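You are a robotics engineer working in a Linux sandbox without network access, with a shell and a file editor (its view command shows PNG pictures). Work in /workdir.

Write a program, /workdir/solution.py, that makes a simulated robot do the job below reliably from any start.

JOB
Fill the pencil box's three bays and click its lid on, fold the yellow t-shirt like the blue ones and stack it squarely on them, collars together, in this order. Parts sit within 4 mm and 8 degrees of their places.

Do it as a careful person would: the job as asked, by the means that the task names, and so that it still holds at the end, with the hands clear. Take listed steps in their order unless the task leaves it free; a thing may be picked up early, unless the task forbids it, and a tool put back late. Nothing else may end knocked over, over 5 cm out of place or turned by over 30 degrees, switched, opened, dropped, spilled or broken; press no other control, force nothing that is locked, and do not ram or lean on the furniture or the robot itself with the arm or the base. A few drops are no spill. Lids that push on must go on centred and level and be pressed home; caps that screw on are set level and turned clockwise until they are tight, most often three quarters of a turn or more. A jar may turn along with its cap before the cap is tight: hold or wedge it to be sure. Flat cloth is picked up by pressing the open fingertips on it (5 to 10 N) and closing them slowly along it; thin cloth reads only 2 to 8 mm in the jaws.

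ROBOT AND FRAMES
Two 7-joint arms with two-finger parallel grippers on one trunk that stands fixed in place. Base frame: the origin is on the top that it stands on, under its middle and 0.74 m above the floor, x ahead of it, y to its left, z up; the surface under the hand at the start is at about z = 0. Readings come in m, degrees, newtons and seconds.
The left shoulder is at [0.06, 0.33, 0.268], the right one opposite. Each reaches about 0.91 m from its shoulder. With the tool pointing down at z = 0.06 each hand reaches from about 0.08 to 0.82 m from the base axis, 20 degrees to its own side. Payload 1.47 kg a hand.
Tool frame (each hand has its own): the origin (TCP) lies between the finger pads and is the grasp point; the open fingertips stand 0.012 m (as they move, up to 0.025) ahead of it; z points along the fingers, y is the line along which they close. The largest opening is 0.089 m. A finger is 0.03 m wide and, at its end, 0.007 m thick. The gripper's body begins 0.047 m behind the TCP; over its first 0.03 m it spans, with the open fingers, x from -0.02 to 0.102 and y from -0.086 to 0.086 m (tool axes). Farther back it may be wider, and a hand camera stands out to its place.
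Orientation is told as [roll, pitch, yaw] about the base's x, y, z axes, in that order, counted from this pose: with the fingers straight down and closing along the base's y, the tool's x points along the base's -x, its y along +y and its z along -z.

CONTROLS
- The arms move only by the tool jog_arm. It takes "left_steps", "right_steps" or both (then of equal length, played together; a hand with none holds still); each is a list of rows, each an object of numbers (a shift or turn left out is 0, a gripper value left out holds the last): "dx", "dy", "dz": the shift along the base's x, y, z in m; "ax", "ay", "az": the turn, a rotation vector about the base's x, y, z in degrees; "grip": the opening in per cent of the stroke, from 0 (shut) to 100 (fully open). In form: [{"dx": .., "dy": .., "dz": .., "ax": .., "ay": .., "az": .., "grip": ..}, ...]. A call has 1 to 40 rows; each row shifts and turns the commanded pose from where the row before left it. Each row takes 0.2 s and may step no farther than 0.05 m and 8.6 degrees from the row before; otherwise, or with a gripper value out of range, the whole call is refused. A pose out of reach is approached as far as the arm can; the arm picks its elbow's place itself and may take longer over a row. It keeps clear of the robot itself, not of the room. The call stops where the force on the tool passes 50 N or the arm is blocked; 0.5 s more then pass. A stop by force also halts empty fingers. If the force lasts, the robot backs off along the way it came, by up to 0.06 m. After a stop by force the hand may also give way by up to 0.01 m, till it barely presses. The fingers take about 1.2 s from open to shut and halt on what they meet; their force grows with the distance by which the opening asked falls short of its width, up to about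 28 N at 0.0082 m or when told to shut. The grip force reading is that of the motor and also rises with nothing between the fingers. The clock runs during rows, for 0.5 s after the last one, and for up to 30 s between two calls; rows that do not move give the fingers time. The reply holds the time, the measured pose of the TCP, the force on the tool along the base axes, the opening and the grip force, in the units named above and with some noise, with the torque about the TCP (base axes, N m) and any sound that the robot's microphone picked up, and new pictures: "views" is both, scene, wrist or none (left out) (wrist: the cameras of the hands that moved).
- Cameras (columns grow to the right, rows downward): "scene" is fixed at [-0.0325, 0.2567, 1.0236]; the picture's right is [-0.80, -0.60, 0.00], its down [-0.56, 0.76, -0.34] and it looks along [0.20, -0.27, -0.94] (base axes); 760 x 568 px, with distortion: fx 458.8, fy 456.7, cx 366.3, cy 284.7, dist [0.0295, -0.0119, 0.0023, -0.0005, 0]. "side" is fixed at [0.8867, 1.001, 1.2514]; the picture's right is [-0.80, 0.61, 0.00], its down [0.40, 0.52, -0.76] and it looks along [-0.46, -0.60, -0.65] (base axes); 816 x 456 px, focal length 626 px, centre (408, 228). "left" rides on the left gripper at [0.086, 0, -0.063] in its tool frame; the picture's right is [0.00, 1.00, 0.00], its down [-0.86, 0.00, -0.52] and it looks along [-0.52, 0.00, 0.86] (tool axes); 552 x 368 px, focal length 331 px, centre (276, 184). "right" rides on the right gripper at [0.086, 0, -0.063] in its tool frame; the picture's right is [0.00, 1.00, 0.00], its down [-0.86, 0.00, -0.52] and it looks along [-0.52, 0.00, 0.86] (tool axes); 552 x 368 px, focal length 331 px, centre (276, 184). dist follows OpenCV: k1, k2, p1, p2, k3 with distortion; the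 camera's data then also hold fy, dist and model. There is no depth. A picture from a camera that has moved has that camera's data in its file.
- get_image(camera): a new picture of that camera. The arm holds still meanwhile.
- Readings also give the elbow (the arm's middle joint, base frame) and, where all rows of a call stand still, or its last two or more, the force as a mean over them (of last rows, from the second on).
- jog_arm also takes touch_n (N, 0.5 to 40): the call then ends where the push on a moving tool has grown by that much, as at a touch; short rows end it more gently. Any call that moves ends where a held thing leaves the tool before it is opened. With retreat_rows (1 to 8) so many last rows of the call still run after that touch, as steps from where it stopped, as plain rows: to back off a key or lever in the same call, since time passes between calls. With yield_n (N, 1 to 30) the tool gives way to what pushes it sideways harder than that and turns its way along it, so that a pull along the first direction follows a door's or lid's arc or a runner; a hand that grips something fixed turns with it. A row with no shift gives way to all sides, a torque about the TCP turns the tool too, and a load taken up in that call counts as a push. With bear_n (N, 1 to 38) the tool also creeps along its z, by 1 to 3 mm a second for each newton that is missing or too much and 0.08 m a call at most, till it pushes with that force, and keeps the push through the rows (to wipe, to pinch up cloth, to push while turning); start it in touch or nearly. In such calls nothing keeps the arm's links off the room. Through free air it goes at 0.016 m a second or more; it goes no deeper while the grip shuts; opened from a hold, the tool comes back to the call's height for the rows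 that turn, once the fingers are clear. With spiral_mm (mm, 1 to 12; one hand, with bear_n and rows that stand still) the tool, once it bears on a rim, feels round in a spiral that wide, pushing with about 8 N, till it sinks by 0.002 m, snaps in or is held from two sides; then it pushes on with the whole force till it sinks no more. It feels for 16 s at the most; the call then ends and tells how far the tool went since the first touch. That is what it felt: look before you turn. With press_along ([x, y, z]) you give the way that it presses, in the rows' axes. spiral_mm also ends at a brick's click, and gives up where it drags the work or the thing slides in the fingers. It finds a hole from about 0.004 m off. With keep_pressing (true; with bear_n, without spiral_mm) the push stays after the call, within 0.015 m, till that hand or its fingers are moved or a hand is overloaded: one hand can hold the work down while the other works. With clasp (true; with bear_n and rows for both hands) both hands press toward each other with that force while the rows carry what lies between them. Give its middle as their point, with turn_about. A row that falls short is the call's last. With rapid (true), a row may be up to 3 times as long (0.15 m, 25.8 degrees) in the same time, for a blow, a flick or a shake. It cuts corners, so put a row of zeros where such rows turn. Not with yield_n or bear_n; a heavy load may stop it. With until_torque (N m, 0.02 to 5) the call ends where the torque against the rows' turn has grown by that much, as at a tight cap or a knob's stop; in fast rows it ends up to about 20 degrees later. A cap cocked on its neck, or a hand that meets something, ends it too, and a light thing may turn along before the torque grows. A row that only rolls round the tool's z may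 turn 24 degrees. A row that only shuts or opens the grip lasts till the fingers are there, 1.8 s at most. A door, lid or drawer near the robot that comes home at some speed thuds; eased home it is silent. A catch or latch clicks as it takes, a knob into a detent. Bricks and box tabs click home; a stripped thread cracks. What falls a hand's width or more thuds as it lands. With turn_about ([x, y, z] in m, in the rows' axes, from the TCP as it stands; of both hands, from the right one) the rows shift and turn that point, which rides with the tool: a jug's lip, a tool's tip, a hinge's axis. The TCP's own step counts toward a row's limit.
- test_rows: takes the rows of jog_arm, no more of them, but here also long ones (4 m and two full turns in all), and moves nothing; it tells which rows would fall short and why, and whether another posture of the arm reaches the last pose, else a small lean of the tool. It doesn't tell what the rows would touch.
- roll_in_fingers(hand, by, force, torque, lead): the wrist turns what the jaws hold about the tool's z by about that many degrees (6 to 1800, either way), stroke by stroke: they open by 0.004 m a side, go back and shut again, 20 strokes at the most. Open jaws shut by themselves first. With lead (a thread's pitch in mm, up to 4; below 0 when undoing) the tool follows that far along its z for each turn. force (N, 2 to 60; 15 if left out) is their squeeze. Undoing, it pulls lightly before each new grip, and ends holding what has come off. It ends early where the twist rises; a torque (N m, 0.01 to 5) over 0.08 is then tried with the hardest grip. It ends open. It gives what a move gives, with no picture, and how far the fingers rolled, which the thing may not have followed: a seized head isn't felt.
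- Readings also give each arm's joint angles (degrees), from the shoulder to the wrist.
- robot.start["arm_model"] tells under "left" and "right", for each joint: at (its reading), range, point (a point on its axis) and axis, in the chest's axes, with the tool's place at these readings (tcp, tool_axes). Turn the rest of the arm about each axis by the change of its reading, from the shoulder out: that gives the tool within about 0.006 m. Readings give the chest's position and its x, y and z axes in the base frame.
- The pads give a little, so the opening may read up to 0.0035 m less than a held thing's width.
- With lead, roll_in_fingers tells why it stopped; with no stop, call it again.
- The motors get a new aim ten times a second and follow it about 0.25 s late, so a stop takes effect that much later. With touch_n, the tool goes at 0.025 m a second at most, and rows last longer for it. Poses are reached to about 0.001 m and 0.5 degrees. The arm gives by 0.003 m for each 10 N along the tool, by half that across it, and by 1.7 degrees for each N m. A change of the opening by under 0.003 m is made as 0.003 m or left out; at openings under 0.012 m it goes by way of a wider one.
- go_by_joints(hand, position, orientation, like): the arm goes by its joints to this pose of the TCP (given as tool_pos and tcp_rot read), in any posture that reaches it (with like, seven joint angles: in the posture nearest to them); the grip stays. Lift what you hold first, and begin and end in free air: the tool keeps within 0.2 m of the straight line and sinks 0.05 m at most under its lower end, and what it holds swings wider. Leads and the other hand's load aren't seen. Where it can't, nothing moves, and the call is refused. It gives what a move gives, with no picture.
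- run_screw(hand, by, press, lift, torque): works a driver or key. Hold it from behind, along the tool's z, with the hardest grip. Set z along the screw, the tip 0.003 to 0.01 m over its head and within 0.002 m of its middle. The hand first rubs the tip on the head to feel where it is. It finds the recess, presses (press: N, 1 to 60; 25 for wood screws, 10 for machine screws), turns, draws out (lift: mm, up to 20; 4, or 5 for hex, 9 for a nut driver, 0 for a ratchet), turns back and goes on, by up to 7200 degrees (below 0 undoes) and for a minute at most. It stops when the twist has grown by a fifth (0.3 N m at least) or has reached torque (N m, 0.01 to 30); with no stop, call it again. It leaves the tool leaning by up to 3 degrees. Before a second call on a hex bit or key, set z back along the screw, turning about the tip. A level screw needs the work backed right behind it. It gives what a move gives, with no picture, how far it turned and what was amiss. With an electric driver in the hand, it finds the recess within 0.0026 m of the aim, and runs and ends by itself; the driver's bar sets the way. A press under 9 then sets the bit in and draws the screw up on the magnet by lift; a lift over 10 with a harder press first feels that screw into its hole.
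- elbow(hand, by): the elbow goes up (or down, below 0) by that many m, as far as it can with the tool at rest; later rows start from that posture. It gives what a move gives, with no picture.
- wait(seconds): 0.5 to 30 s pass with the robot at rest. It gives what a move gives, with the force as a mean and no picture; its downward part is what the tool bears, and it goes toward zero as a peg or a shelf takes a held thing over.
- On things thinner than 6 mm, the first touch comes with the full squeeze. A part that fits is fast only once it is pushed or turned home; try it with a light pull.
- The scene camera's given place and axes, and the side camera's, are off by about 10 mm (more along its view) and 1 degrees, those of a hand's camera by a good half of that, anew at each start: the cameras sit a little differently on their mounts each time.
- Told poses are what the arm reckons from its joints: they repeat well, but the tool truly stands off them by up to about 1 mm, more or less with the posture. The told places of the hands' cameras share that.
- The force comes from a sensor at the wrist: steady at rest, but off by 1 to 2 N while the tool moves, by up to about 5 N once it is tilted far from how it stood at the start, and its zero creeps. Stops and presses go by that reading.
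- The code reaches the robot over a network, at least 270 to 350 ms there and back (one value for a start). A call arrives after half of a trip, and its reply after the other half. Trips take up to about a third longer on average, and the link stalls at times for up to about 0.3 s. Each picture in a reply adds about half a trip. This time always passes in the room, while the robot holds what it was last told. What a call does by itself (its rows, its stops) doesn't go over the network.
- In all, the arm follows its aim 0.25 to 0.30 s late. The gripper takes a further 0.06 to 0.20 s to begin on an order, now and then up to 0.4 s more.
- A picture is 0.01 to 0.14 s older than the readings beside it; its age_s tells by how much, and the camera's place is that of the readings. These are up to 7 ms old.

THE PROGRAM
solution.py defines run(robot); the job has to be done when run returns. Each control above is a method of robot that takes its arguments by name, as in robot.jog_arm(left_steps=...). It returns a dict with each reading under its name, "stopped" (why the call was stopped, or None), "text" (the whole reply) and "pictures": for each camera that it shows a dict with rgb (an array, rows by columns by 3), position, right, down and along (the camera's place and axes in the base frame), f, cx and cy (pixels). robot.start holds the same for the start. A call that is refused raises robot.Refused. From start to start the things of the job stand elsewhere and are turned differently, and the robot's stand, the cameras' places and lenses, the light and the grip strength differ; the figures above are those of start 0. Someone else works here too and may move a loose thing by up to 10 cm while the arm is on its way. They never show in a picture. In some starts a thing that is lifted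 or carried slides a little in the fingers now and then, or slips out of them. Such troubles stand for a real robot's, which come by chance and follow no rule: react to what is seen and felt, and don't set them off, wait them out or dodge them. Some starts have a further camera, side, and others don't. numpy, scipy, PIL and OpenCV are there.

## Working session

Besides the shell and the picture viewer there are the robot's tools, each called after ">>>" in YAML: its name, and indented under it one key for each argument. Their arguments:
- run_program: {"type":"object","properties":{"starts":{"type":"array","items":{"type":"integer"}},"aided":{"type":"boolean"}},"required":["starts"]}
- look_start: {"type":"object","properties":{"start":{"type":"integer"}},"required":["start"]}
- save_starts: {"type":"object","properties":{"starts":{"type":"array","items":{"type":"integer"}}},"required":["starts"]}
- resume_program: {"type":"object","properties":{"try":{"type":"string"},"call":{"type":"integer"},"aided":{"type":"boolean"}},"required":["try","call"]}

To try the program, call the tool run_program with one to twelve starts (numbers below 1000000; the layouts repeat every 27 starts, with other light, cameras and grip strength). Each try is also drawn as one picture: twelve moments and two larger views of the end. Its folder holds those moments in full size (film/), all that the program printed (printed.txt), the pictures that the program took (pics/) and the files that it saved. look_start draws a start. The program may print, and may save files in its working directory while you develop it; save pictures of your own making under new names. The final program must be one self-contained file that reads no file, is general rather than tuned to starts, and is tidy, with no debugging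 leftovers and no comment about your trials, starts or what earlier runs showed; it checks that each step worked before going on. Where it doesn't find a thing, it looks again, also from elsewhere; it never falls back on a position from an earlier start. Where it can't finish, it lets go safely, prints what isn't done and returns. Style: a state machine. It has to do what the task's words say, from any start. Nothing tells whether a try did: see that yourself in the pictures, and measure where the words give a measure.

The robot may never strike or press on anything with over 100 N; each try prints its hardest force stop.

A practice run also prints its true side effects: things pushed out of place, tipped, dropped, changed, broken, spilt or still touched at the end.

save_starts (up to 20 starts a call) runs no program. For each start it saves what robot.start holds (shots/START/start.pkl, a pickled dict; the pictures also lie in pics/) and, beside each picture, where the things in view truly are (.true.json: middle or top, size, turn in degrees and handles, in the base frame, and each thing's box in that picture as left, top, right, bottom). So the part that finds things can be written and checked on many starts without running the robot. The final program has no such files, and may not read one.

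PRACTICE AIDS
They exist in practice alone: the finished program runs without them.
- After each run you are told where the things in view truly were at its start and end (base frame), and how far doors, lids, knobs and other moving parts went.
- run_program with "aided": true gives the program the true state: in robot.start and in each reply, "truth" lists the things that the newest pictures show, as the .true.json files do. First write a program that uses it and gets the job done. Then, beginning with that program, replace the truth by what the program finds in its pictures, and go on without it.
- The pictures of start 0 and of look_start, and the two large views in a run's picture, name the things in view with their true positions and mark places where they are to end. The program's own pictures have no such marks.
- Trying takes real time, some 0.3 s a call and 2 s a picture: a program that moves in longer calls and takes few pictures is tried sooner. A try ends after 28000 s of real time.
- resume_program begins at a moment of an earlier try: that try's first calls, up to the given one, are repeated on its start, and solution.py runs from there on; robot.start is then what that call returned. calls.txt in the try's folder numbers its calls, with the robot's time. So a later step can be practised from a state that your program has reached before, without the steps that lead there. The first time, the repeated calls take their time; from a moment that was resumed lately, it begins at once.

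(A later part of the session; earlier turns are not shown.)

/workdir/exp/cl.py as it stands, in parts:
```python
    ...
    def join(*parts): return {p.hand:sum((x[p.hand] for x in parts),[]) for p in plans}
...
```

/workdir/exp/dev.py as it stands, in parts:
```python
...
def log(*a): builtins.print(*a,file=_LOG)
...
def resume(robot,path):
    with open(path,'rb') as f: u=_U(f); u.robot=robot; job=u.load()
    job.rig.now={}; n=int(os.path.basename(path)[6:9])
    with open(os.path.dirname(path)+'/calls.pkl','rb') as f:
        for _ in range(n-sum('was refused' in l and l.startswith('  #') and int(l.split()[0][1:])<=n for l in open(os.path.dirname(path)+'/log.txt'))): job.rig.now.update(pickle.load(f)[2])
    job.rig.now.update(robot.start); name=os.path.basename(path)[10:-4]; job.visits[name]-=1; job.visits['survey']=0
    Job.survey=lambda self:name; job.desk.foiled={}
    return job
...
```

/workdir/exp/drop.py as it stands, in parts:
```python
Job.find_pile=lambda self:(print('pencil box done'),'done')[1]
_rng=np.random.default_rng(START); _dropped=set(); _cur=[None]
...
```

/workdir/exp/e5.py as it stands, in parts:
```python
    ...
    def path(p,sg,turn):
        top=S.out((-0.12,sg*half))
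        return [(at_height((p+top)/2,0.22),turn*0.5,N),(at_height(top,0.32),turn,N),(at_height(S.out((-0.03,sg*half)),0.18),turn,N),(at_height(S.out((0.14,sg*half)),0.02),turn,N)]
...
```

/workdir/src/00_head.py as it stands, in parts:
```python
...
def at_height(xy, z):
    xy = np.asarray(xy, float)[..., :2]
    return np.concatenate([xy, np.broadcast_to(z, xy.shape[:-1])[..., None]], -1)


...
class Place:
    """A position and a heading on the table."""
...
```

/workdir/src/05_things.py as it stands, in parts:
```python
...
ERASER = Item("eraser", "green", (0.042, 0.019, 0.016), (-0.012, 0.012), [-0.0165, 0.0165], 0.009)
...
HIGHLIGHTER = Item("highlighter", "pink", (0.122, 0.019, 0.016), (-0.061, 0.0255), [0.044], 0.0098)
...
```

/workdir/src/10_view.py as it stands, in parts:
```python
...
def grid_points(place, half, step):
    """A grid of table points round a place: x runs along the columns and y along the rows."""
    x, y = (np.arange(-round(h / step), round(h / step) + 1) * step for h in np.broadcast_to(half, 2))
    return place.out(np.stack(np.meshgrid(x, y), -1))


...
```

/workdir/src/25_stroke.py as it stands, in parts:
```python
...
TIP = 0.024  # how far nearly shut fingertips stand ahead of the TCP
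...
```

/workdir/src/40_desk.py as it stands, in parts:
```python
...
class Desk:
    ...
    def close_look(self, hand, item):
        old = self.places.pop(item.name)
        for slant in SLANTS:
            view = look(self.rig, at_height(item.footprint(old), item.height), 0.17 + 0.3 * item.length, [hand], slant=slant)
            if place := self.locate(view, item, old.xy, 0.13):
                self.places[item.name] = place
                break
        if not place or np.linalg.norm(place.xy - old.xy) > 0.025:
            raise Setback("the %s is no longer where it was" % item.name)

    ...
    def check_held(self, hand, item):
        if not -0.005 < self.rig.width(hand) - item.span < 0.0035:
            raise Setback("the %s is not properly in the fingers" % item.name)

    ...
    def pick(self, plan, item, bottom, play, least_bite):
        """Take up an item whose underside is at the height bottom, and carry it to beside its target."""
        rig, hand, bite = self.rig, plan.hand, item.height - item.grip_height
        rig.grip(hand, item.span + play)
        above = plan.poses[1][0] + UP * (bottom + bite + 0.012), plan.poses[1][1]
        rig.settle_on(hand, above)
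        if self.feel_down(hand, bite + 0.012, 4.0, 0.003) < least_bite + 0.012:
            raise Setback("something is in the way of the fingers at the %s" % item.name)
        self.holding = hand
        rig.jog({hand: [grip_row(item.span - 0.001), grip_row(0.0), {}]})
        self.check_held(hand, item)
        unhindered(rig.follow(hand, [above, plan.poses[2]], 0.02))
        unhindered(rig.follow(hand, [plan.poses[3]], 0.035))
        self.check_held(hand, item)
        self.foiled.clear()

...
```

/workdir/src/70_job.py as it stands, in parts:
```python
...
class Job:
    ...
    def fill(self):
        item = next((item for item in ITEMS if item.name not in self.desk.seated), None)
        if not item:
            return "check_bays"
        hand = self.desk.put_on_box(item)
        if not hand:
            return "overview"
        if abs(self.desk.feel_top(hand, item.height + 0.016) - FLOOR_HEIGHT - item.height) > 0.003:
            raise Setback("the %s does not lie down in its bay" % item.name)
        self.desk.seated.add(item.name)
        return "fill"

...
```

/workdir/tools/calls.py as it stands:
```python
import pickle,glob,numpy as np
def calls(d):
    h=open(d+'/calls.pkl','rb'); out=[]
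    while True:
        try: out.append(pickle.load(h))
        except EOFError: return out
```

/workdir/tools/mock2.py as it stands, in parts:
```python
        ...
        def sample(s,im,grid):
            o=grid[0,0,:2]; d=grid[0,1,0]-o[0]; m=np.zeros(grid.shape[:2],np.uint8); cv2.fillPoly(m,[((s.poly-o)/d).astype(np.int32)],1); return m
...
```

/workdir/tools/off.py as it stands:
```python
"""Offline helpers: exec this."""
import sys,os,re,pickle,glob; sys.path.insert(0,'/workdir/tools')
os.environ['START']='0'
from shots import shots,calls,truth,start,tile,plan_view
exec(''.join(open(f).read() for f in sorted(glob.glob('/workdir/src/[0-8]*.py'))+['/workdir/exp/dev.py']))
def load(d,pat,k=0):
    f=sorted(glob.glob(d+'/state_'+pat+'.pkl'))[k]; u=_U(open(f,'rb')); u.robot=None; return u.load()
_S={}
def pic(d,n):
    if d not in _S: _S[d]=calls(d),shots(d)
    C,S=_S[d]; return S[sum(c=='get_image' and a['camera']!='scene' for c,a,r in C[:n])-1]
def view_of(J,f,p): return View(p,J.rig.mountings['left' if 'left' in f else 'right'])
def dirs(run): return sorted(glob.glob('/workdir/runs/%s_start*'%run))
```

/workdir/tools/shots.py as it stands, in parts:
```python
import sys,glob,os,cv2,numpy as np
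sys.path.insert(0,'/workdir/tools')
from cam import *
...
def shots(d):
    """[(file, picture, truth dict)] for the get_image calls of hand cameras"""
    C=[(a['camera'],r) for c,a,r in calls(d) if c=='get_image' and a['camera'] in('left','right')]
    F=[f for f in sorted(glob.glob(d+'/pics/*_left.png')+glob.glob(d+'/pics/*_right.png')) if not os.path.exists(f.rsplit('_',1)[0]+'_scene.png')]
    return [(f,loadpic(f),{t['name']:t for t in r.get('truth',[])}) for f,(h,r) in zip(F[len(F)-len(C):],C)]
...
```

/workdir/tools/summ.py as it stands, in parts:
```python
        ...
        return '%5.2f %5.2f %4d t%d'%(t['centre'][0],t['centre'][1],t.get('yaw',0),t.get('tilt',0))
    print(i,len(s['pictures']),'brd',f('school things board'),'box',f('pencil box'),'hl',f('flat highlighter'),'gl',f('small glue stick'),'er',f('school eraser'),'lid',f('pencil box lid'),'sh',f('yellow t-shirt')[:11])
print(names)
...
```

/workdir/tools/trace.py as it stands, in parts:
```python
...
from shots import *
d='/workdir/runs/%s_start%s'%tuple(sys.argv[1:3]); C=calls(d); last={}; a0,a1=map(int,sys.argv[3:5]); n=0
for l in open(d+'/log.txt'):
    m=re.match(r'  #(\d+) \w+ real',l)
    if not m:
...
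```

```bash
cd /workdir && cat > tools/ev.py <<'EOF'
"""ev.py run start [maxlines]: events with truth"""
import sys,re; sys.path.insert(0,'/workdir/tools')
from shots import *
d='/workdir/runs/%s_start%s'%tuple(sys.argv[1:3]); C=calls(d); last={}; n=0; lines=[]; box=None
for l in open(d+'/log.txt'):
    m=re.match(r'  #(\d+) \w+ real',l)
    if not m:
        if re.match('SETBACK|ERROR|DROP|ASIDE|PULL|TOP|LIDTOP|TIP|MISPLACED {',l): lines.append('%d %s'%(n,l.strip().replace('SETBACK ','!').replace('something is in the way of the fingers at the','blocked').replace('is no longer where it was','moved').replace('is not properly in the fingers','badgrip').replace('does not lie down in its bay','high').replace(' the ',' ')[:60]))
        continue
    n+=1; c,a,r=C[n-1]
    for t in r.get('truth',[]):
        if 'shirt' in t['name']: continue
        p=np.array(t['centre'])
        if t['name']=='pencil box': box=t
        if t['name'] in last and np.linalg.norm(p-last[t['name']])>0.004:
            a=np.radians(box['yaw']); v=p-box['centre']; loc=[v[0]*np.cos(a)+v[1]*np.sin(a),-v[0]*np.sin(a)+v[1]*np.cos(a),p[2]]
            lines.append('[%s %s y%d t%d]'%(t['name'].split()[-1][:4],','.join(str(int(round(1000*x))) for x in (loc if 'board' not in t['name'] and t is not box else p-last[t['name']])),(t['yaw']-box['yaw']+90)%180-90,t['tilt']))
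        if t['name'] not in last or np.linalg.norm(p-last[t['name']])>0.004: last[t['name']]=p
print(sys.argv[2],'::','; '.join(lines[:int(sys.argv[3]) if len(sys.argv)>3 else 999]))
EOF
for s in 1 5 6 12 13 20 21 22 23 26 11 33; do python3 tools/ev.py 028 $s 48; echo; done
```

```text
1 :: [eras -170,156,85 y69 t0]; [eras -25,87,10 y-2 t90]; 57 DROP eraser 5 12; 57 !fill dropped for practice; [eras -24,88,85 y-3 t90]; [eras 39,73,85 y0 t90]; [eras 41,-11,49 y0 t90]; [eras 40,-10,39 y0 t90]; [eras 40,-12,27 y0 t90]; [eras 41,-11,15 y0 t90]; 100 TOP 0.0227; 100 !fill eraser high; 122 TOP 0.0228; [eras 41,-12,75 y-1 t90]; [eras 104,19,77 y-1 t90]; [eras 102,-66,42 y-1 t90]; [eras 102,-65,10 y-1 t90]; 134 ASIDE eraser (0.000, 0.012, 90.0) lean 0; [eras 103,-64,84 y-2 t90]; [eras 40,-96,83 y0 t90]; [eras 41,-12,50 y0 t90]; [eras 40,-11,37 y0 t90]; [eras 41,-12,26 y0 t90]; [eras 41,-11,15 y0 t90]; 177 TOP 0.0229; 177 !fill eraser high; 198 TOP 0.0227; [eras 41,-11,75 y0 t91]; [eras 102,16,78 y-1 t90]; [eras 101,-70,42 y-1 t90]; [eras 101,-69,10 y-1 t91]; 210 ASIDE eraser (0.000, 0.012, 90.0) lean 0; [eras 102,-68,85 y-2 t89]; [eras 40,-96,85 y0 t90]; [eras 41,-11,50 y0 t89]; [eras 40,-9,39 y0 t90]; [eras 41,-10,27 y0 t89]; [eras 41,-11,15 y0 t89]; 253 TOP 0.0227; 253 !fill eraser high; 277 TOP 0.0226; [eras 41,-11,75 y0 t90]; [eras -103,2,77 y-1 t90]; [eras -103,88,43 y-1 t90]; [eras -102,88,10 y-1 t90]; 289 ASIDE eraser (0.000, -0.012, 90.0) lean 0; [eras -101,88,84 y-1 t90]; [eras 42,76,84 y0 t90]

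5 :: [eras -101,-109,83 y5 t0]; [eras 47,-132,-732 y-37 t180]; 58 DROP eraser 5 8; 58 !fill dropped for practice; 83 !overview nowhere to be seen: eraser; 108 !overview stopped in row 2 (right hand): arm was blocked (ar; 135 !overview nowhere to be seen: eraser; 165 !overview nowhere to be seen: eraser; 194 !overview nowhere to be seen: eraser; 224 !overview nowhere to be seen: eraser; 251 !overview nowhere to be seen: eraser; 279 !overview nowhere to be seen: eraser; 307 !overview nowhere to be seen: eraser; 334 !overview nowhere to be seen: eraser; 361 !overview nowhere to be seen: eraser; 389 !overview nowhere to be seen: eraser; 417 !overview nowhere to be seen: eraser; 444 !overview nowhere to be seen: eraser; 472 !overview nowhere to be seen: eraser; 499 !overview nowhere to be seen: eraser; 528 !overview nowhere to be seen: eraser; 556 !overview nowhere to be seen: eraser; 586 !overview nowhere to be seen: eraser; 613 !overview nowhere to be seen: eraser; 640 !overview nowhere to be seen: eraser; 667 !overview nowhere to be seen: eraser

6 :: [eras -125,84,84 y-64 t0]; [eras -28,77,14 y-27 t0]; 60 DROP eraser 4 11; 60 !fill dropped for practice; [eras -27,79,83 y-26 t1]; [eras 20,44,12 y-13 t143]; 82 !fill stopped in row 4 (left hand): held thing left tool; co; 99 TOP 0.0222; [eras 21,40,10 y-9 t170]; [box 3,-3,0 y0 t0]; [eras 24,40,72 y-8 t168]; [eras 131,106,73 y5 t168]; [eras 129,21,39 y5 t168]; [eras 129,21,10 y5 t168]; 109 ASIDE eraser (0.000, 0.012, 90.0) lean 0; [eras 148,-42,8 y5 t180]; [eras 150,-47,8 y5 t180]; 133 !fill eraser badgrip; [eras 150,-48,83 y5 t180]; [eras 40,-99,84 y0 t179]; [eras 39,-12,48 y0 t180]; [eras 40,-14,37 y0 t180]; [eras 39,-13,25 y0 t179]; [eras 42,-13,22 y0 t179]; [eras 38,-14,25 y0 t180]; [eras 40,-13,14 y0 t179]; 199 TOP 0.0196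; [stic -81,145,85 y5 t9]; [stic -27,66,10 y5 t131]; 218 DROP glue stick 3 6; 218 !fill dropped for practice; 240 TOP 0.0182; [stic -26,67,81 y5 t125]; [stic -119,23,81 y0 t125]; [stic -118,-61,47 y0 t125]; [stic -118,-61,10 y0 t125]; 252 ASIDE glue stick (0.000, 0.000, 0.0) lean 0; [stic -118,-61,84 y1 t123]; [stic -24,-96,84 y0 t123]; [stic -24,-13,50 y0 t124]; [stic -24,-12,38 y1 t123]; [stic -24,-12,26 y1 t123]; [stic -24,-12,18 y1 t123]; 292 TOP 0.0224; [high 123,130,83 y-58 t0]; [high 22,62,8 y1 t0]; 309 DROP highlighter 5 10; 309 !fill dropped for practice

12 :: [eras 67,-67,83 y-60 t0]; [eras 43,-93,8 y-10 t0]; 56 DROP eraser 6 11; 56 !fill dropped for practice; [eras 44,-94,83 y-10 t1]; [eras 42,-97,82 y0 t1]; [eras 42,-12,48 y0 t0]; [eras 41,-12,37 y0 t1]; [eras 41,-12,24 y0 t1]; [eras 41,-12,13 y0 t1]; 99 TOP 0.0191; [stic 22,155,85 y-16 t12]; [stic -30,58,10 y32 t56]; 119 DROP glue stick 1 6; 119 !fill dropped for practice; 137 TOP 0.0183; [stic -30,58,86 y32 t57]; [stic 204,193,85 y0 t57]; [stic 204,111,50 y0 t57]; [stic 204,111,10 y0 t57]; 149 ASIDE glue stick (0.000, 0.000, 0.0) lean 0; [stic 249,121,10 y2 t76]; [stic 256,122,10 y2 t91]; 177 !fill glue stick badgrip; [stic 256,120,85 y3 t100]; [stic 212,114,10 y32 t100]; 211 !fill stopped in row 6 (left hand): held thing left tool; co; [stic 211,113,86 y33 t101]; [stic -27,73,85 y0 t102]; [stic -27,-13,50 y0 t101]; [stic -27,-12,39 y0 t102]; [stic -28,-12,28 y0 t102]; [stic -27,-13,23 y0 t102]; [stic -27,-13,28 y0 t102]; [stic -26,-12,19 y0 t102]; [stic -26,-12,14 y-1 t101]; 264 TOP 0.0224; [high 43,97,84 y-17 t0]; [high 0,12,16 y0 t25]; 284 DROP highlighter 5 6; 284 !fill dropped for practice; 301 TOP 0.0256; 306 !fill blocked highlighter; [high 0,12,12 y0 t0]; 322 TOP 0.0255; 327 !fill blocked highlighter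; 343 TOP 0.0194; 348 !fill blocked highlighter

13 :: 57 TOP 0.0153; [eras 198,253,83 y-47 t0]; [eras -44,49,8 y-29 t0]; 65 DROP eraser 9 11; 65 !fill dropped for practice; 85 TOP 0.0151; [eras -42,49,83 y-30 t0]; [eras -126,135,82 y0 t0]; [eras -126,50,48 y1 t0]; [eras -126,50,8 y1 t0]; 97 ASIDE eraser (-0.015, 0.000, 0.0) lean 0; [eras -161,50,83 y0 t0]; [eras 41,74,82 y0 t0]; [eras 41,-12,48 y1 t0]; [eras 42,-11,38 y0 t0]; [eras 40,-11,25 y1 t0]; [eras 41,-11,14 y0 t0]; 140 TOP 0.0195; [stic 1,189,85 y-19 t10]; [stic -24,-12,14 y0 t55]; 162 DROP glue stick 6 7; 162 !fill dropped for practice; 186 TOP 0.0222; [stic -23,-12,69 y0 t56]; [stic -142,-24,72 y0 t56]; [stic -142,59,38 y0 t56]; [stic -142,59,10 y0 t56]; 196 ASIDE glue stick (0.000, -0.012, 90.0) lean 0; [stic -142,59,86 y0 t56]; [stic -23,73,86 y0 t56]; [stic -21,-13,51 y1 t56]; [stic -23,-12,40 y1 t56]; [stic -23,-12,28 y0 t56]; [stic -25,-11,19 y-1 t56]; [stic -25,-11,14 y0 t51]; 242 TOP 0.0224; [high 20,130,84 y-21 t0]; [high 0,11,15 y0 t63]; 263 DROP highlighter 4 6; 263 !fill dropped for practice; 286 TOP 0.0267; 291 !fill blocked highlighter; 309 TOP 0.0265; [high -22,12,71 y-3 t90]; [high 192,285,70 y-2 t90]; [high 192,370,36 y-2 t90]; [high 191,370,10 y-2 t90]; 321 ASIDE highlighter (0.044, 0.000, 0.0) lean 13

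20 :: [eras -112,-76,83 y-32 t0]; [eras 40,-12,16 y0 t40]; 58 DROP eraser 7 8; 58 !fill dropped for practice; 79 TOP 0.0270; [eras 42,-12,77 y0 t41]; [eras -124,58,81 y0 t40]; [eras -122,-27,45 y0 t41]; [eras -122,-27,11 y1 t41]; [eras -122,-35,8 y1 t0]; 91 ASIDE eraser (0.000, 0.012, 90.0) lean 0; [eras -122,-34,82 y1 t0]; [eras 41,-96,82 y0 t0]; [eras 42,-11,46 y0 t0]; [eras 41,-10,37 y0 t0]; [eras 41,-10,24 y0 t0]; [eras 41,-11,12 y0 t0]; 129 TOP 0.0193; [stic -40,133,84 y9 t10]; [stic -38,42,10 y-1 t121]; 148 DROP glue stick 1 5; 148 !fill dropped for practice; 169 TOP 0.0185; [stic -37,47,78 y-1 t124]; [stic 150,89,81 y0 t124]; [stic 150,2,46 y0 t124]; [stic 150,3,10 y0 t124]; 181 ASIDE glue stick (0.000, 0.012, 90.0) lean 0; [stic 151,5,84 y-1 t124]; [stic -24,75,84 y0 t124]; [stic -25,-11,49 y-1 t124]; [stic -24,-10,38 y0 t124]; [stic -24,-10,27 y0 t124]; [stic -24,-10,18 y0 t124]; [stic -24,-13,14 y0 t125]; 225 TOP 0.0226; [high 4,93,14 y7 t0]; [high 4,93,83 y7 t0]; [high 0,70,14 y0 t0]; 245 DROP highlighter 1 4; 245 !fill dropped for practice; 268 !fill stopped in row 4 (right hand): held thing left tool; c; 285 TOP 0.0215; [high -1,73,85 y0 t0]; [high 153,73,86 y-1 t1]; [high 150,-12,51 y-1 t0]; [high 151,-12,8 y0 t0]; 297 ASIDE highlighter (0.000, 0.000, 0.0) lean 0

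21 :: [eras -90,359,84 y20 t1]; [eras -43,236,8 y3 t0]; 62 DROP eraser 3 12; 62 !fill dropped for practice; [eras -42,234,82 y1 t1]; [eras 42,71,82 y-1 t0]; [eras 41,-16,47 y-1 t1]; [eras 40,-15,36 y-1 t0]; [eras 39,-16,24 y-1 t0]; [eras 42,-14,21 y-1 t0]; [eras 37,-14,25 y-1 t1]; [eras 38,-14,21 y-1 t1]; [eras 40,-16,25 y-1 t0]; [eras 40,-15,21 y-1 t0]; [eras 43,-14,24 y-1 t1]; [eras 36,-14,25 y-1 t1]; [eras -44,236,82 y1 t0]; 131 !fill eraser did not go into its place; [eras -44,235,8 y1 t0]; [eras -44,234,83 y0 t1]; [eras 43,69,83 y-2 t0]; [eras 40,-15,49 y-2 t0]; [eras 40,-15,37 y-2 t0]; [eras 41,-15,25 y-1 t0]; [eras 41,-13,20 y-1 t0]; [eras 40,-11,12 y1 t0]; 180 TOP 0.0191; [stic 22,165,85 y-13 t11]; [high 50,120,14 y-23 t0]; [stic -22,131,16 y-39 t124]; 199 DROP glue stick 4 6; 199 !fill dropped for practice; 219 TOP 0.0241; [stic -22,130,87 y-40 t124]; [stic 198,35,86 y-1 t124]; [stic 196,-50,53 y-1 t124]; [stic 196,-50,10 y-1 t124]; 231 ASIDE glue stick (-0.027, 0.000, 0.0) lean 0; [stic 197,-49,84 y0 t123]; [stic -21,-98,84 y0 t124]; [stic -23,-13,50 y0 t123]; [stic -23,-13,38 y0 t123]; [stic -24,-13,28 y0 t123]; [box 0,4,0 y0 t0]; [stic -24,-12,17 y0 t124]; 275 TOP 0.0222; [high 48,120,83 y-24 t0]; [high 9,102,14 y-3 t0]

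22 :: [eras -36,284,82 y-29 t0]; [eras 66,33,19 y72 t147]; 61 DROP eraser 7 10; 61 !fill dropped for practice; 79 TOP 0.0339; [eras 66,35,78 y72 t151]; [eras -115,75,78 y-2 t151]; [eras -116,-11,42 y-2 t152]; [eras -115,-10,18 y-2 t152]; 91 ASIDE eraser (0.015, 0.000, 0.0) lean 0; [eras -120,-10,8 y0 t180]; [eras -122,-10,82 y0 t180]; [eras 41,74,82 y0 t180]; [eras 40,-13,46 y0 t180]; [eras 41,-11,36 y0 t179]; [eras 41,-11,24 y0 t180]; [eras 41,-11,12 y0 t180]; 131 TOP 0.0188; [stic -59,144,84 y-7 t11]; [stic -32,50,10 y1 t142]; 150 DROP glue stick 2 6; 150 !fill dropped for practice; 167 TOP 0.0180; [stic -33,45,81 y4 t146]; [stic 119,20,81 y2 t146]; [stic 121,-64,46 y2 t146]; [stic 123,-64,10 y2 t146]; 179 ASIDE glue stick (0.000, 0.000, 0.0) lean 0; [stic 122,-63,85 y2 t148]; [stic -25,-96,84 y1 t148]; [stic -25,-12,50 y0 t148]; [stic -25,-12,38 y0 t148]; [stic -25,-12,27 y0 t149]; [stic -25,-13,17 y0 t148]; 221 TOP 0.0218; [high -34,87,82 y-5 t0]; [high 1,47,11 y-4 t24]; 240 DROP highlighter 2 4; 240 !fill dropped for practice; 257 TOP 0.0198; [high -1,42,11 y-3 t41]; [stic -25,-12,14 y0 t146]; 263 !fill highlighter badgrip; 270 !fill no hand can take highlighter; 288 TOP 0.0151; 293 !fill blocked highlighter; 297 !fill no hand can take highlighter; 313 TOP 0.0147

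23 :: 49 TOP 0.0164; [eras 115,129,82 y-70 t0]; [eras 55,115,8 y89 t0]; 57 DROP eraser 0 16; 57 !fill dropped for practice; 75 TOP 0.0152; [eras 56,114,79 y88 t0]; [eras 129,88,80 y0 t0]; [eras 128,2,44 y0 t0]; [eras 127,3,8 y0 t0]; 87 ASIDE eraser (0.000, 0.000, 0.0) lean 0; [eras 128,2,82 y1 t1]; [eras 41,71,82 y1 t1]; [eras 41,-13,48 y0 t0]; [eras 40,-13,37 y1 t0]; [eras 41,-13,25 y0 t1]; [eras 41,-12,13 y0 t0]; 128 TOP 0.0193; [stic -71,174,85 y-3 t12]; [stic -22,83,10 y-3 t178]; 147 DROP glue stick 4 7; 147 !fill dropped for practice; 164 TOP 0.0185; [high -37,120,14 y-3 t0]; 170 !fill glue stick badgrip; 186 TOP 0.0184; [high -30,118,14 y-3 t0]; [lid -26,230,19 y-3 t0]; [boar -2,4,-1 y-3 t0]; [stic -23,86,79 y-4 t172]; [stic 125,142,81 y0 t172]; [stic 124,57,47 y0 t172]; [stic 124,55,10 y0 t172]; 198 ASIDE glue stick (0.000, 0.000, 90.0) lean 0; [stic 124,57,85 y0 t178]; [stic -25,73,85 y1 t178]; [stic -24,-14,49 y1 t178]; [stic -24,-13,39 y1 t178]; [stic -24,-13,27 y1 t178]; [stic -24,-13,18 y1 t178]; [stic -24,-14,14 y0 t164]; 237 TOP 0.0225; [high -29,119,83 y-2 t0]; [high 2,79,8 y-1 t0]; 256 DROP highlighter 2 5; 256 !fill dropped for practice; [high 12,75,8 y-1 t0]; 269 PULL highlighter

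26 :: [eras -216,239,82 y47 t1]; [eras 70,67,22 y6 t90]; 55 DROP eraser 10 12; 55 !fill dropped for practice; 75 !overview nowhere to be seen: eraser; 95 !overview nowhere to be seen: eraser; 114 !overview nowhere to be seen: eraser; 133 !overview nowhere to be seen: eraser; 153 !overview nowhere to be seen: eraser; 172 !overview nowhere to be seen: eraser; 192 !overview nowhere to be seen: eraser; 211 !overview nowhere to be seen: eraser; 231 !overview nowhere to be seen: eraser; 250 !overview nowhere to be seen: eraser; 270 !overview nowhere to be seen: eraser; 289 !overview nowhere to be seen: eraser; 309 !overview nowhere to be seen: eraser; 328 !overview nowhere to be seen: eraser; 347 !overview nowhere to be seen: eraser; 366 !overview nowhere to be seen: eraser; 385 !overview nowhere to be seen: eraser; 405 !overview nowhere to be seen: eraser; 424 !overview nowhere to be seen: eraser; 444 !overview nowhere to be seen: eraser; 463 !overview nowhere to be seen: eraser; 483 !overview nowhere to be seen: eraser

11 :: [eras 185,69,83 y-28 t0]; [eras 123,91,8 y-72 t0]; 56 DROP eraser 1 8; 56 !fill dropped for practice; [eras 122,91,84 y-72 t0]; [eras 40,73,83 y0 t1]; [eras 40,-12,48 y0 t0]; [eras 40,-13,38 y0 t0]; [eras 40,-13,26 y0 t0]; [eras 40,-13,20 y0 t0]; [eras 40,-12,12 y0 t0]; 98 TOP 0.0188; [stic -16,161,84 y0 t11]; [stic 199,-15,10 y55 t96]; 119 DROP glue stick 0 6; 119 !fill dropped for practice; [stic 274,-67,10 y55 t82]; [stic 274,-67,85 y55 t79]; [stic -26,-97,85 y0 t78]; [stic -26,-11,47 y0 t79]; [stic -25,-11,36 y0 t79]; [stic -25,-11,25 y0 t79]; [stic -25,-11,15 y-1 t79]; 168 TOP 0.0220; [high 18,-70,83 y8 t1]; [high 5,62,10 y-2 t90]; 189 DROP highlighter 3 4; 189 !fill dropped for practice; [high 6,62,84 y-2 t90]; [high -1,98,85 y-1 t90]; [high 1,12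,49 y0 t90]; [high 1,13,39 y0 t90]; [high 0,13,26 y0 t90]; [high 0,13,15 y0 t90]; [stic -25,-13,14 y0 t79]; 233 TOP 0.0229; 233 !fill highlighter high; 241 !fill no hand can take highlighter; 248 !fill no hand can take highlighter; 267 TOP 0.0225; 272 !fill blocked highlighter; 277 !fill no hand can take highlighter; 296 TOP 0.0222; [box 6,3,0 y0 t0]; [high 0,13,14 y0 t90]; [eras 41,-11,12 y0 t0]; 301 !fill blocked highlighter; 306 !fill no hand can take highlighter

33 :: [eras -126,83,83 y-64 t3]; [eras 9,64,22 y17 t90]; 60 DROP eraser 9 11; 60 !fill dropped for practice; 85 !overview nowhere to be seen: eraser; 112 !overview nowhere to be seen: eraser; 116 !overview a pose was out of reach; 142 !fill eraser moved; 167 !overview nowhere to be seen: eraser; 195 !fill eraser moved; 223 !overview nowhere to be seen: eraser; 227 !overview stopped in row 1 (right hand): arm was blocked (up; 246 !overview nowhere to be seen: eraser; 275 !overview nowhere to be seen: eraser; 300 !fill eraser moved; 324 !overview nowhere to be seen: eraser; 349 !fill eraser moved; 374 !overview nowhere to be seen: eraser; 399 !fill eraser moved; 424 !overview nowhere to be seen: eraser; [eras 41,56,10 y16 t91]; 446 PULL eraser; [eras 41,55,85 y17 t90]; [eras 41,72,84 y0 t91]; [eras 41,-13,49 y0 t90]; [eras 40,-14,38 y0 t90]; [eras 41,-13,26 y0 t90]; [eras 41,-13,14 y0 t90]; 488 TOP 0.0224; 488 !fill eraser high; 506 TOP 0.0224; [eras 43,-14,75 y0 t90]; [eras -122,-87,77 y-1 t89]; [eras -121,0,43 y0 t90]; [eras -122,-1,10 y0 t90]; 518 ASIDE eraser (0.000, 0.012, 90.0) lean 0; [eras -123,-2,84 y0 t90]; [eras 40,73,84 y0 t90]; [eras 41,-12,50 y0 t90]; [eras 42,-13,38 y0 t90]; [eras 40,-13,27 y0 t90]; [eras 40,-11,14 y0 t90]; 558 TOP 0.0224; 558 !fill eraser high; 576 TOP 0.0225; [eras 43,-10,75 y0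 t90]; [eras -121,65,78 y-1 t90]; [eras -121,-19,42 y-1 t90]
```

```bash
cd /workdir && grep -h -B2 -A2 "arm was blocked" runs/028_start{5,33}/log.txt | cut -c1-220 | head -30; grep -h -B3 "passed its limit" runs/028_start23/log.txt | cut -c1-220; echo; sed -n '/#309 /,/#335 /p' runs/028_start6/log.txt | grep -v "BOARD\|BENCH" | cut -c1-120; for s in 20 21 22 23; do python3 tools/ev.py 028 $s | cut -d';' -f48- | sed 's/\[\(eras\|stic\)[^]]*\];//g'; echo; done
```

```text
  #114 go_by_joints was refused: it found no way there; nothing moved
  #115 go_by_joints was refused: it found no way there; nothing moved
  #116 jog_arm real 1.4 (303) t=202.6 stopped in row 2 (right hand): the arm was blocked (arm near the robot's body); the comman ('r', [0.2539, -0.2342, 0.2911], [-0.2, 2.1, 0.5], 0.0887)
SETBACK overview stopped in row 2 (right hand): the arm was blocked (arm near the robot's body); the commanded pose is now the measured one
STATE overview 5 call 116 real 303 t 202.6
  #117 go_by_joints real 3.7 (307) t=205.5  ('r', [0.2746, -0.2172, 0.1591], [-1.6, 0.4, 0.9], 0.0887)
--
  #231 go_by_joints real 1.6 (581) t=404.3  ('r', [-0.0685, -0.2568, 0.4762], [-0.4, -1.5, -1.4], 0.0887)
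  #232 go_by_joints was refused: it found no way there; nothing moved
  #233 jog_arm real 2.9 (584) t=407.0 stopped in row 1 (right hand): the arm was blocked (upper arm on something outside); the c ('r', [-0.0671, -0.2554, 0.4767], [-0.4, -1.6, -1.4], 0.0887)
SETBACK overview stopped in row 1 (right hand): the arm was blocked (upper arm on something outside); the commanded pose is now the measured one
STATE overview 11 call 233 real 584 t 407.0
  #234 go_by_joints real 3.5 (588) t=410.2  ('l', [0.2732, -0.0175, 0.408], [-0.3, 0.9, -0.3], 0.0887)
  #265 jog_arm real 2.2 (649) t=468.7  ('r', [0.2466, 0.0354, 0.1102], [0.2, -0.4, -0.4], 0.0)
  #266 jog_arm real 1.2 (650) t=469.8  ('r', [0.2468, 0.0349, 0.0698], [0.9, -0.2, -1.0], 0.0)
  #267 jog_arm real 4.0 (654) t=473.1 stopped in row 12 (right hand): the force on the tool changed by as much as was asked; the ('r', [0.2461, 0.0354, 0.0403], [0.7, -0.2, 0.3], 0.0)
  #268 jog_arm real 2.2 (657) t=474.7 stopped in row 3 (right hand): the force on the tool passed its limit at 50 N (the reading ('r', [0.2369, 0.0466, 0.0403], [0.2, -0.2, 0.0], 0.0)

  #309 jog_arm real 4.9 (729) t=521.0  ('l', [0.2752, -0.0083, 0.11], [-0.6, -0.2, 0.2], 0.0)
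DROP highlighter 5 10
SETBACK fill dropped for practice
STATE overview 9 call 309 real 729 t 521.0
  #310 go_by_joints real 2.3 (731) t=523.1  ('l', [0.2729, -0.0147, 0.4076], [-0.9, -0.2, -0.5], 0.0)
  #311 jog_arm real 2.5 (734) t=525.6  ('l', [0.2729, -0.0147, 0.408], [-0.9, -0.1, -0.3], 0.0888)
  #312 get_image real 1.1 (735) t=None 
STATE fill 10 call 312 real 736 t 525.6
  #313 go_by_joints real 4.3 (741) t=529.4  ('l', [0.2915, 0.0574, 0.1259], [-0.9, 0.2, 0.4], 0.0888)
  #314 jog_arm real 1.8 (742) t=530.5  ('l', [0.2918, 0.0572, 0.1264], [-0.8, 0.2, 0.4], 0.0888)
  #315 get_image real 1.0 (743) t=None 
PLANS [('r', 0.1, 0, [0, 0])]
  #316 go_by_joints real 2.6 (747) t=533.9  ('l', [0.4836, 0.1767, 0.2002], [-0.5, 0.1, 0.5], 0.0888)
  #317 go_by_joints real 2.2 (749) t=536.2  ('r', [0.2681, 0.0132, 0.1101], [-0.3, 0.5, -0.2], 0.0888)
  #318 jog_arm real 2.8 (752) t=538.5  ('r', [0.2677, 0.0133, 0.1101], [-0.3, 0.6, -0.1], 0.0)
  #319 jog_arm real 1.9 (754) t=539.6  ('r', [0.2683, 0.0137, 0.0703], [-0.4, 0.8, 0.2], 0.0)
  #320 jog_arm real 4.5 (759) t=543.0 stopped in row 12 (right hand): the force on the tool changed by as much as was as
  #321 jog_arm real 2.5 (761) t=544.5  ('r', [0.235, 0.0247, 0.0405], [0.0, 0.1, 2.4], 0.0)
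  #322 jog_arm real 2.7 (764) t=546.9  ('r', [0.234, 0.0265, 0.1143], [-0.5, 1.2, -0.2], 0.0)
PULL highlighter
STATE overview 10 call 322 real 764 t 546.9
  #323 go_by_joints real 2.6 (767) t=548.9  ('r', [0.4844, -0.1779, 0.2004], [-0.6, 0.7, -0.3], 0.0)
  #324 go_by_joints real 2.9 (770) t=550.9  ('l', [0.2728, -0.0148, 0.408], [-0.9, -0.2, 0.3], 0.0888)
  #325 jog_arm real 1.6 (771) t=552.0  ('l', [0.2728, -0.0148, 0.4081], [-1.0, -0.1, 0.2], 0.0888)
  #326 get_image real 1.3 (773) t=None 
STATE fill 11 call 326 real 775 t 552.0
  #327 go_by_joints real 4.8 (780) t=556.5  ('l', [0.4822, 0.175, 0.3495], [-0.6, 0.1, 0.5], 0.0888)
  #328 go_by_joints real 3.5 (784) t=559.1  ('r', [0.2718, -0.0161, 0.3389], [-0.1, 0.6, -0.1], 0.0)
  #329 go_by_joints real 3.8 (787) t=561.3  ('r', [0.2572, 0.0706, 0.1264], [-0.3, 0.7, 0.2], 0.0)
  #330 jog_arm real 2.8 (790) t=563.6  ('r', [0.2574, 0.0707, 0.1262], [-0.1, 1.0, 0.1], 0.0888)
  #331 get_image real 1.2 (791) t=None 
PLANS [('r', 0.1, 0, [0, 0])]
  #332 go_by_joints real 4.5 (797) t=568.0  ('r', [0.2574, 0.0229, 0.1102], [-0.6, 0.9, 0.1], 0.0888)
  #333 jog_arm real 2.5 (800) t=570.2  ('r', [0.2575, 0.023, 0.1101], [-0.6, 0.9, 0.0], 0.0)
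  #334 jog_arm real 1.4 (801) t=571.4  ('r', [0.257, 0.0224, 0.0697], [-0.6, 0.5, -0.1], 0.0)
  #335 jog_arm real 4.7 (806) t=574.7 stopped in row 12 (right hand): the force on the tool changed by as much as was as
 [high 151,-12,8 y0 t0]; 297 ASIDE highlighter (0.000, 0.000, 0.0) lean 0; [high 151,-9,83 y0 t0]; [high -1,-71,82 y0 t0]; [high 0,13,48 y0 t0]; [high -1,13,37 y0 t0]; [high 0,13,24 y0 t0]; [high -1,13,12 y0 t0]; 340 TOP 0.0194; [lid -14,203,89 y9 t0]; [lid 0,65,19 y0 t9]; 364 DROP lid 3 7; 364 !cover dropped for practice; [lid -15,89,19 y0 t0]; [boar -4,-3,0 y9 t0]; 380 PULL lid; [lid -17,91,88 y0 t0]; [lid -1,87,87 y1 t0]; [lid -1,1,53 y1 t1]; [lid 0,2,41 y1 t0]; [lid 0,1,29 y1 t0]; [lid -1,-1,19 y0 t0]; [box 6,4,0 y0 t0]; [high 0,13,12 y0 t0];   [lid 0,0,18 y0 t0]; 434 LIDTOP 0.0306

 [high 9,102,14 y-3 t0]; 294 DROP highlighter 2 6; 294 !fill dropped for practice; [high 9,102,84 y-3 t1]; [high -2,97,84 y0 t1]; [high -1,11,48 y0 t0]; [high -1,13,38 y0 t0]; [high -2,12,26 y1 t0]; [high 0,12,18 y0 t1]; [high 0,13,12 y0 t0];   338 TOP 0.0193; [lid 68,219,88 y-12 t1]; [lid 2,63,17 y-7 t3]; 363 DROP lid 4 8; 363 !cover dropped for practice; 379 TOP 0.0291; [lid 4,62,75 y-6 t3]; [lid 181,72,76 y0 t3]; [lid 178,-14,41 y0 t3]; [lid 178,-14,14 y-1 t2]; 391 ASIDE lid (0.000, 0.000, 0.0) lean 0; [lid 179,-14,89 y-2 t0]; [lid -1,-84,88 y0 t1]; [lid -1,1,53 y0 t0]; [lid 0,0,42 y0 t0]; [lid 1,-1,30 y0 t1]; [lid 0,0,19 y0 t0]; [box 6,7,0 y0 t0]; [high 0,12,12 y0 t0];   [lid 0,0,17 y0 t0]; 456 LIDTOP 0.0292

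 313 TOP 0.0147; 318 !fill blocked highlighter; [high -1,47,8 y-2 t0]; 328 PULL highlighter; [lid -34,198,19 y-2 t0]; [boar -4,-3,0 y-2 t0]; 340 PULL highlighter; [high 0,54,8 y-2 t0]; 352 PULL highlighter; [lid -34,202,19 y-2 t0]; [boar -3,-4,0 y-2 t0]; 364 PULL highlighter; [high -4,59,8 y-2 t0]; 376 PULL highlighter; [high -8,63,8 y-2 t0]; [lid -35,208,19 y-2 t0]; [boar -4,-6,0 y-2 t0]; 388 PULL highlighter; [high -18,64,8 y-2 t0]; 400 PULL highlighter; 412 PULL highlighter; [high -22,70,8 y-2 t0]; [lid -36,213,19 y-2 t0]; [boar -3,-5,0 y-2 t0]; 424 PULL highlighter; [high -26,75,8 y-3 t0]; [lid -37,217,19 y-2 t0]; [boar -2,-4,0 y-3 t0]; 440 PULL highlighter; [high -31,80,8 y-3 t0]; [lid -37,223,19 y-3 t0]; [boar -4,-5,0 y-3 t0]; 453 PULL highlighter; [high -34,85,8 y-4 t0]; [boar -2,-4,0 y-4 t0]; 467 PULL highlighter; [high -37,89,8 y-4 t0]; [lid -38,230,19 y-4 t0]; 481 PULL highlighter

 269 PULL highlighter; [high 12,75,83 y-1 t0]; [high -1,98,83 y0 t0]; [high 0,12,47 y1 t0]; [high -1,13,38 y1 t0]; [high -1,12,25 y0 t0]; [high -2,13,19 y-1 t0]; [high 0,13,12 y0 t0]; 311 TOP 0.0197; [lid -22,230,88 y-4 t0]; [lid -12,58,15 y-2 t4]; 333 DROP lid 5 8; 333 !cover dropped for practice; [lid -11,68,13 y-3 t0]; 343 PULL lid; [lid -9,97,13 y-3 t0]; [boar -22,-20,1 y-3 t0]; 360 PULL lid; [lid -37,113,13 y-3 t0]; [boar -9,-14,0 y-3 t0]; 377 PULL lid; [lid -65,130,13 y-3 t0]; [boar -9,-13,-1 y-3 t0]; 394 PULL lid; [lid -97,131,13 y-3 t0]; 411 PULL lid; [lid -130,131,13 y-3 t0]; 428 PULL lid; [lid -131,131,88 y-3 t0]; [lid -1,83,87 y0 t0]; [lid -2,-1,53 y0 t0]; [lid -1,0,42 y0 t1]; [lid -1,-1,30 y0 t0]; [lid 0,0,25 y0 t0]; [lid 0,0,30 y0 t0]; [lid 0,0,18 y0 t0]; [box 5,8,0 y0 t0]; [high -1,12,12 y-1 t0];   [lid 0,0,17 y0 t0]; 485 LIDTOP 0.0294
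```

```bash
cd /workdir && cat tools/shots.py | head -60; cat > /tmp/t6.py <<'EOF'
exec(open('/workdir/tools/off.py').read())
ims=[]; seen=set()
for d in dirs('028')+dirs('024'):
    J=load(d,'*_fill')
    for f,p,T in shots(d):
        if 'scene' in f or not T: continue
        v=view_of(J,f,p)
        for nm,item in (('school eraser',ERASER),('flat highlighter',HIGHLIGHTER)):
            t=T.get(nm) if isinstance(T,dict) else next((t for t in T if t['name']==nm),None)
            if not t or t['centre'][2]>0.03 or np.linalg.norm(v.position[:2]-t['centre'][:2])>0.04 or v.position[2]>0.25: continue
            k=(d,nm,int(round(t['tilt']/90)),t['centre'][2]>0.02)
            if k in seen: continue
            seen.add(k)
            g=grid_points(Place(t['centre'],np.radians(t['yaw'])),(0.068,0.017),0.0005)
            im=v.sample(v.rgb,at_height(g,t['foot_top_z'][1])).copy(); cv2.putText(im,'%s t%d'%(d.split('start')[1],t['tilt']),(2,12),0,0.4,(255,0,0),1); ims.append((nm,k[2],im))
ims=[i[2] for i in sorted(ims,key=lambda i:i[:2])]
while len(ims)%5: ims.append(0*ims[0])
cv2.imwrite('/workdir/view/a.png',np.vstack([np.hstack(ims[i:i+5]) for i in range(0,len(ims),5)])[...,::-1])
EOF
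rm -f view/a.png; python3 /tmp/t6.py
```

```text
import sys,glob,os,cv2,numpy as np
sys.path.insert(0,'/workdir/tools')
from cam import *
from calls import calls
def shots(d):
    """[(file, picture, truth dict)] for the get_image calls of hand cameras"""
    C=[(a['camera'],r) for c,a,r in calls(d) if c=='get_image' and a['camera'] in('left','right')]
    F=[f for f in sorted(glob.glob(d+'/pics/*_left.png')+glob.glob(d+'/pics/*_right.png')) if not os.path.exists(f.rsplit('_',1)[0]+'_scene.png')]
    return [(f,loadpic(f),{t['name']:t for t in r.get('truth',[])}) for f,(h,r) in zip(F[len(F)-len(C):],C)]
def plan_view(p,c,a,half,size,z=0.004):
    R=np.array([[np.cos(a),-np.sin(a)],[np.sin(a),np.cos(a)]])
    X,Y=np.meshgrid(np.linspace(-half,half,size),np.linspace(half,-half,size))
    W=np.stack([X,Y],-1)@R.T+c
    uv=proj(p,np.dstack([W,0*X+z])).astype(np.float32)-0.5
    im=cv2.remap(p['rgb'],uv[...,0],uv[...,1],cv2.INTER_CUBIC)[:,:,::-1].copy()
    def px(P):
        q=(np.array(P[:2])-c)@R; return int((q[0]+half)/2/half*size),int((half-q[1])/2/half*size)
    return im,px
def tile(ims,cols,out):
    while len(ims)%cols: ims.append(ims[0]*0)
    cv2.imwrite(out,np.vstack([np.hstack(ims[k:k+cols]) for k in range(0,len(ims),cols)]))
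```

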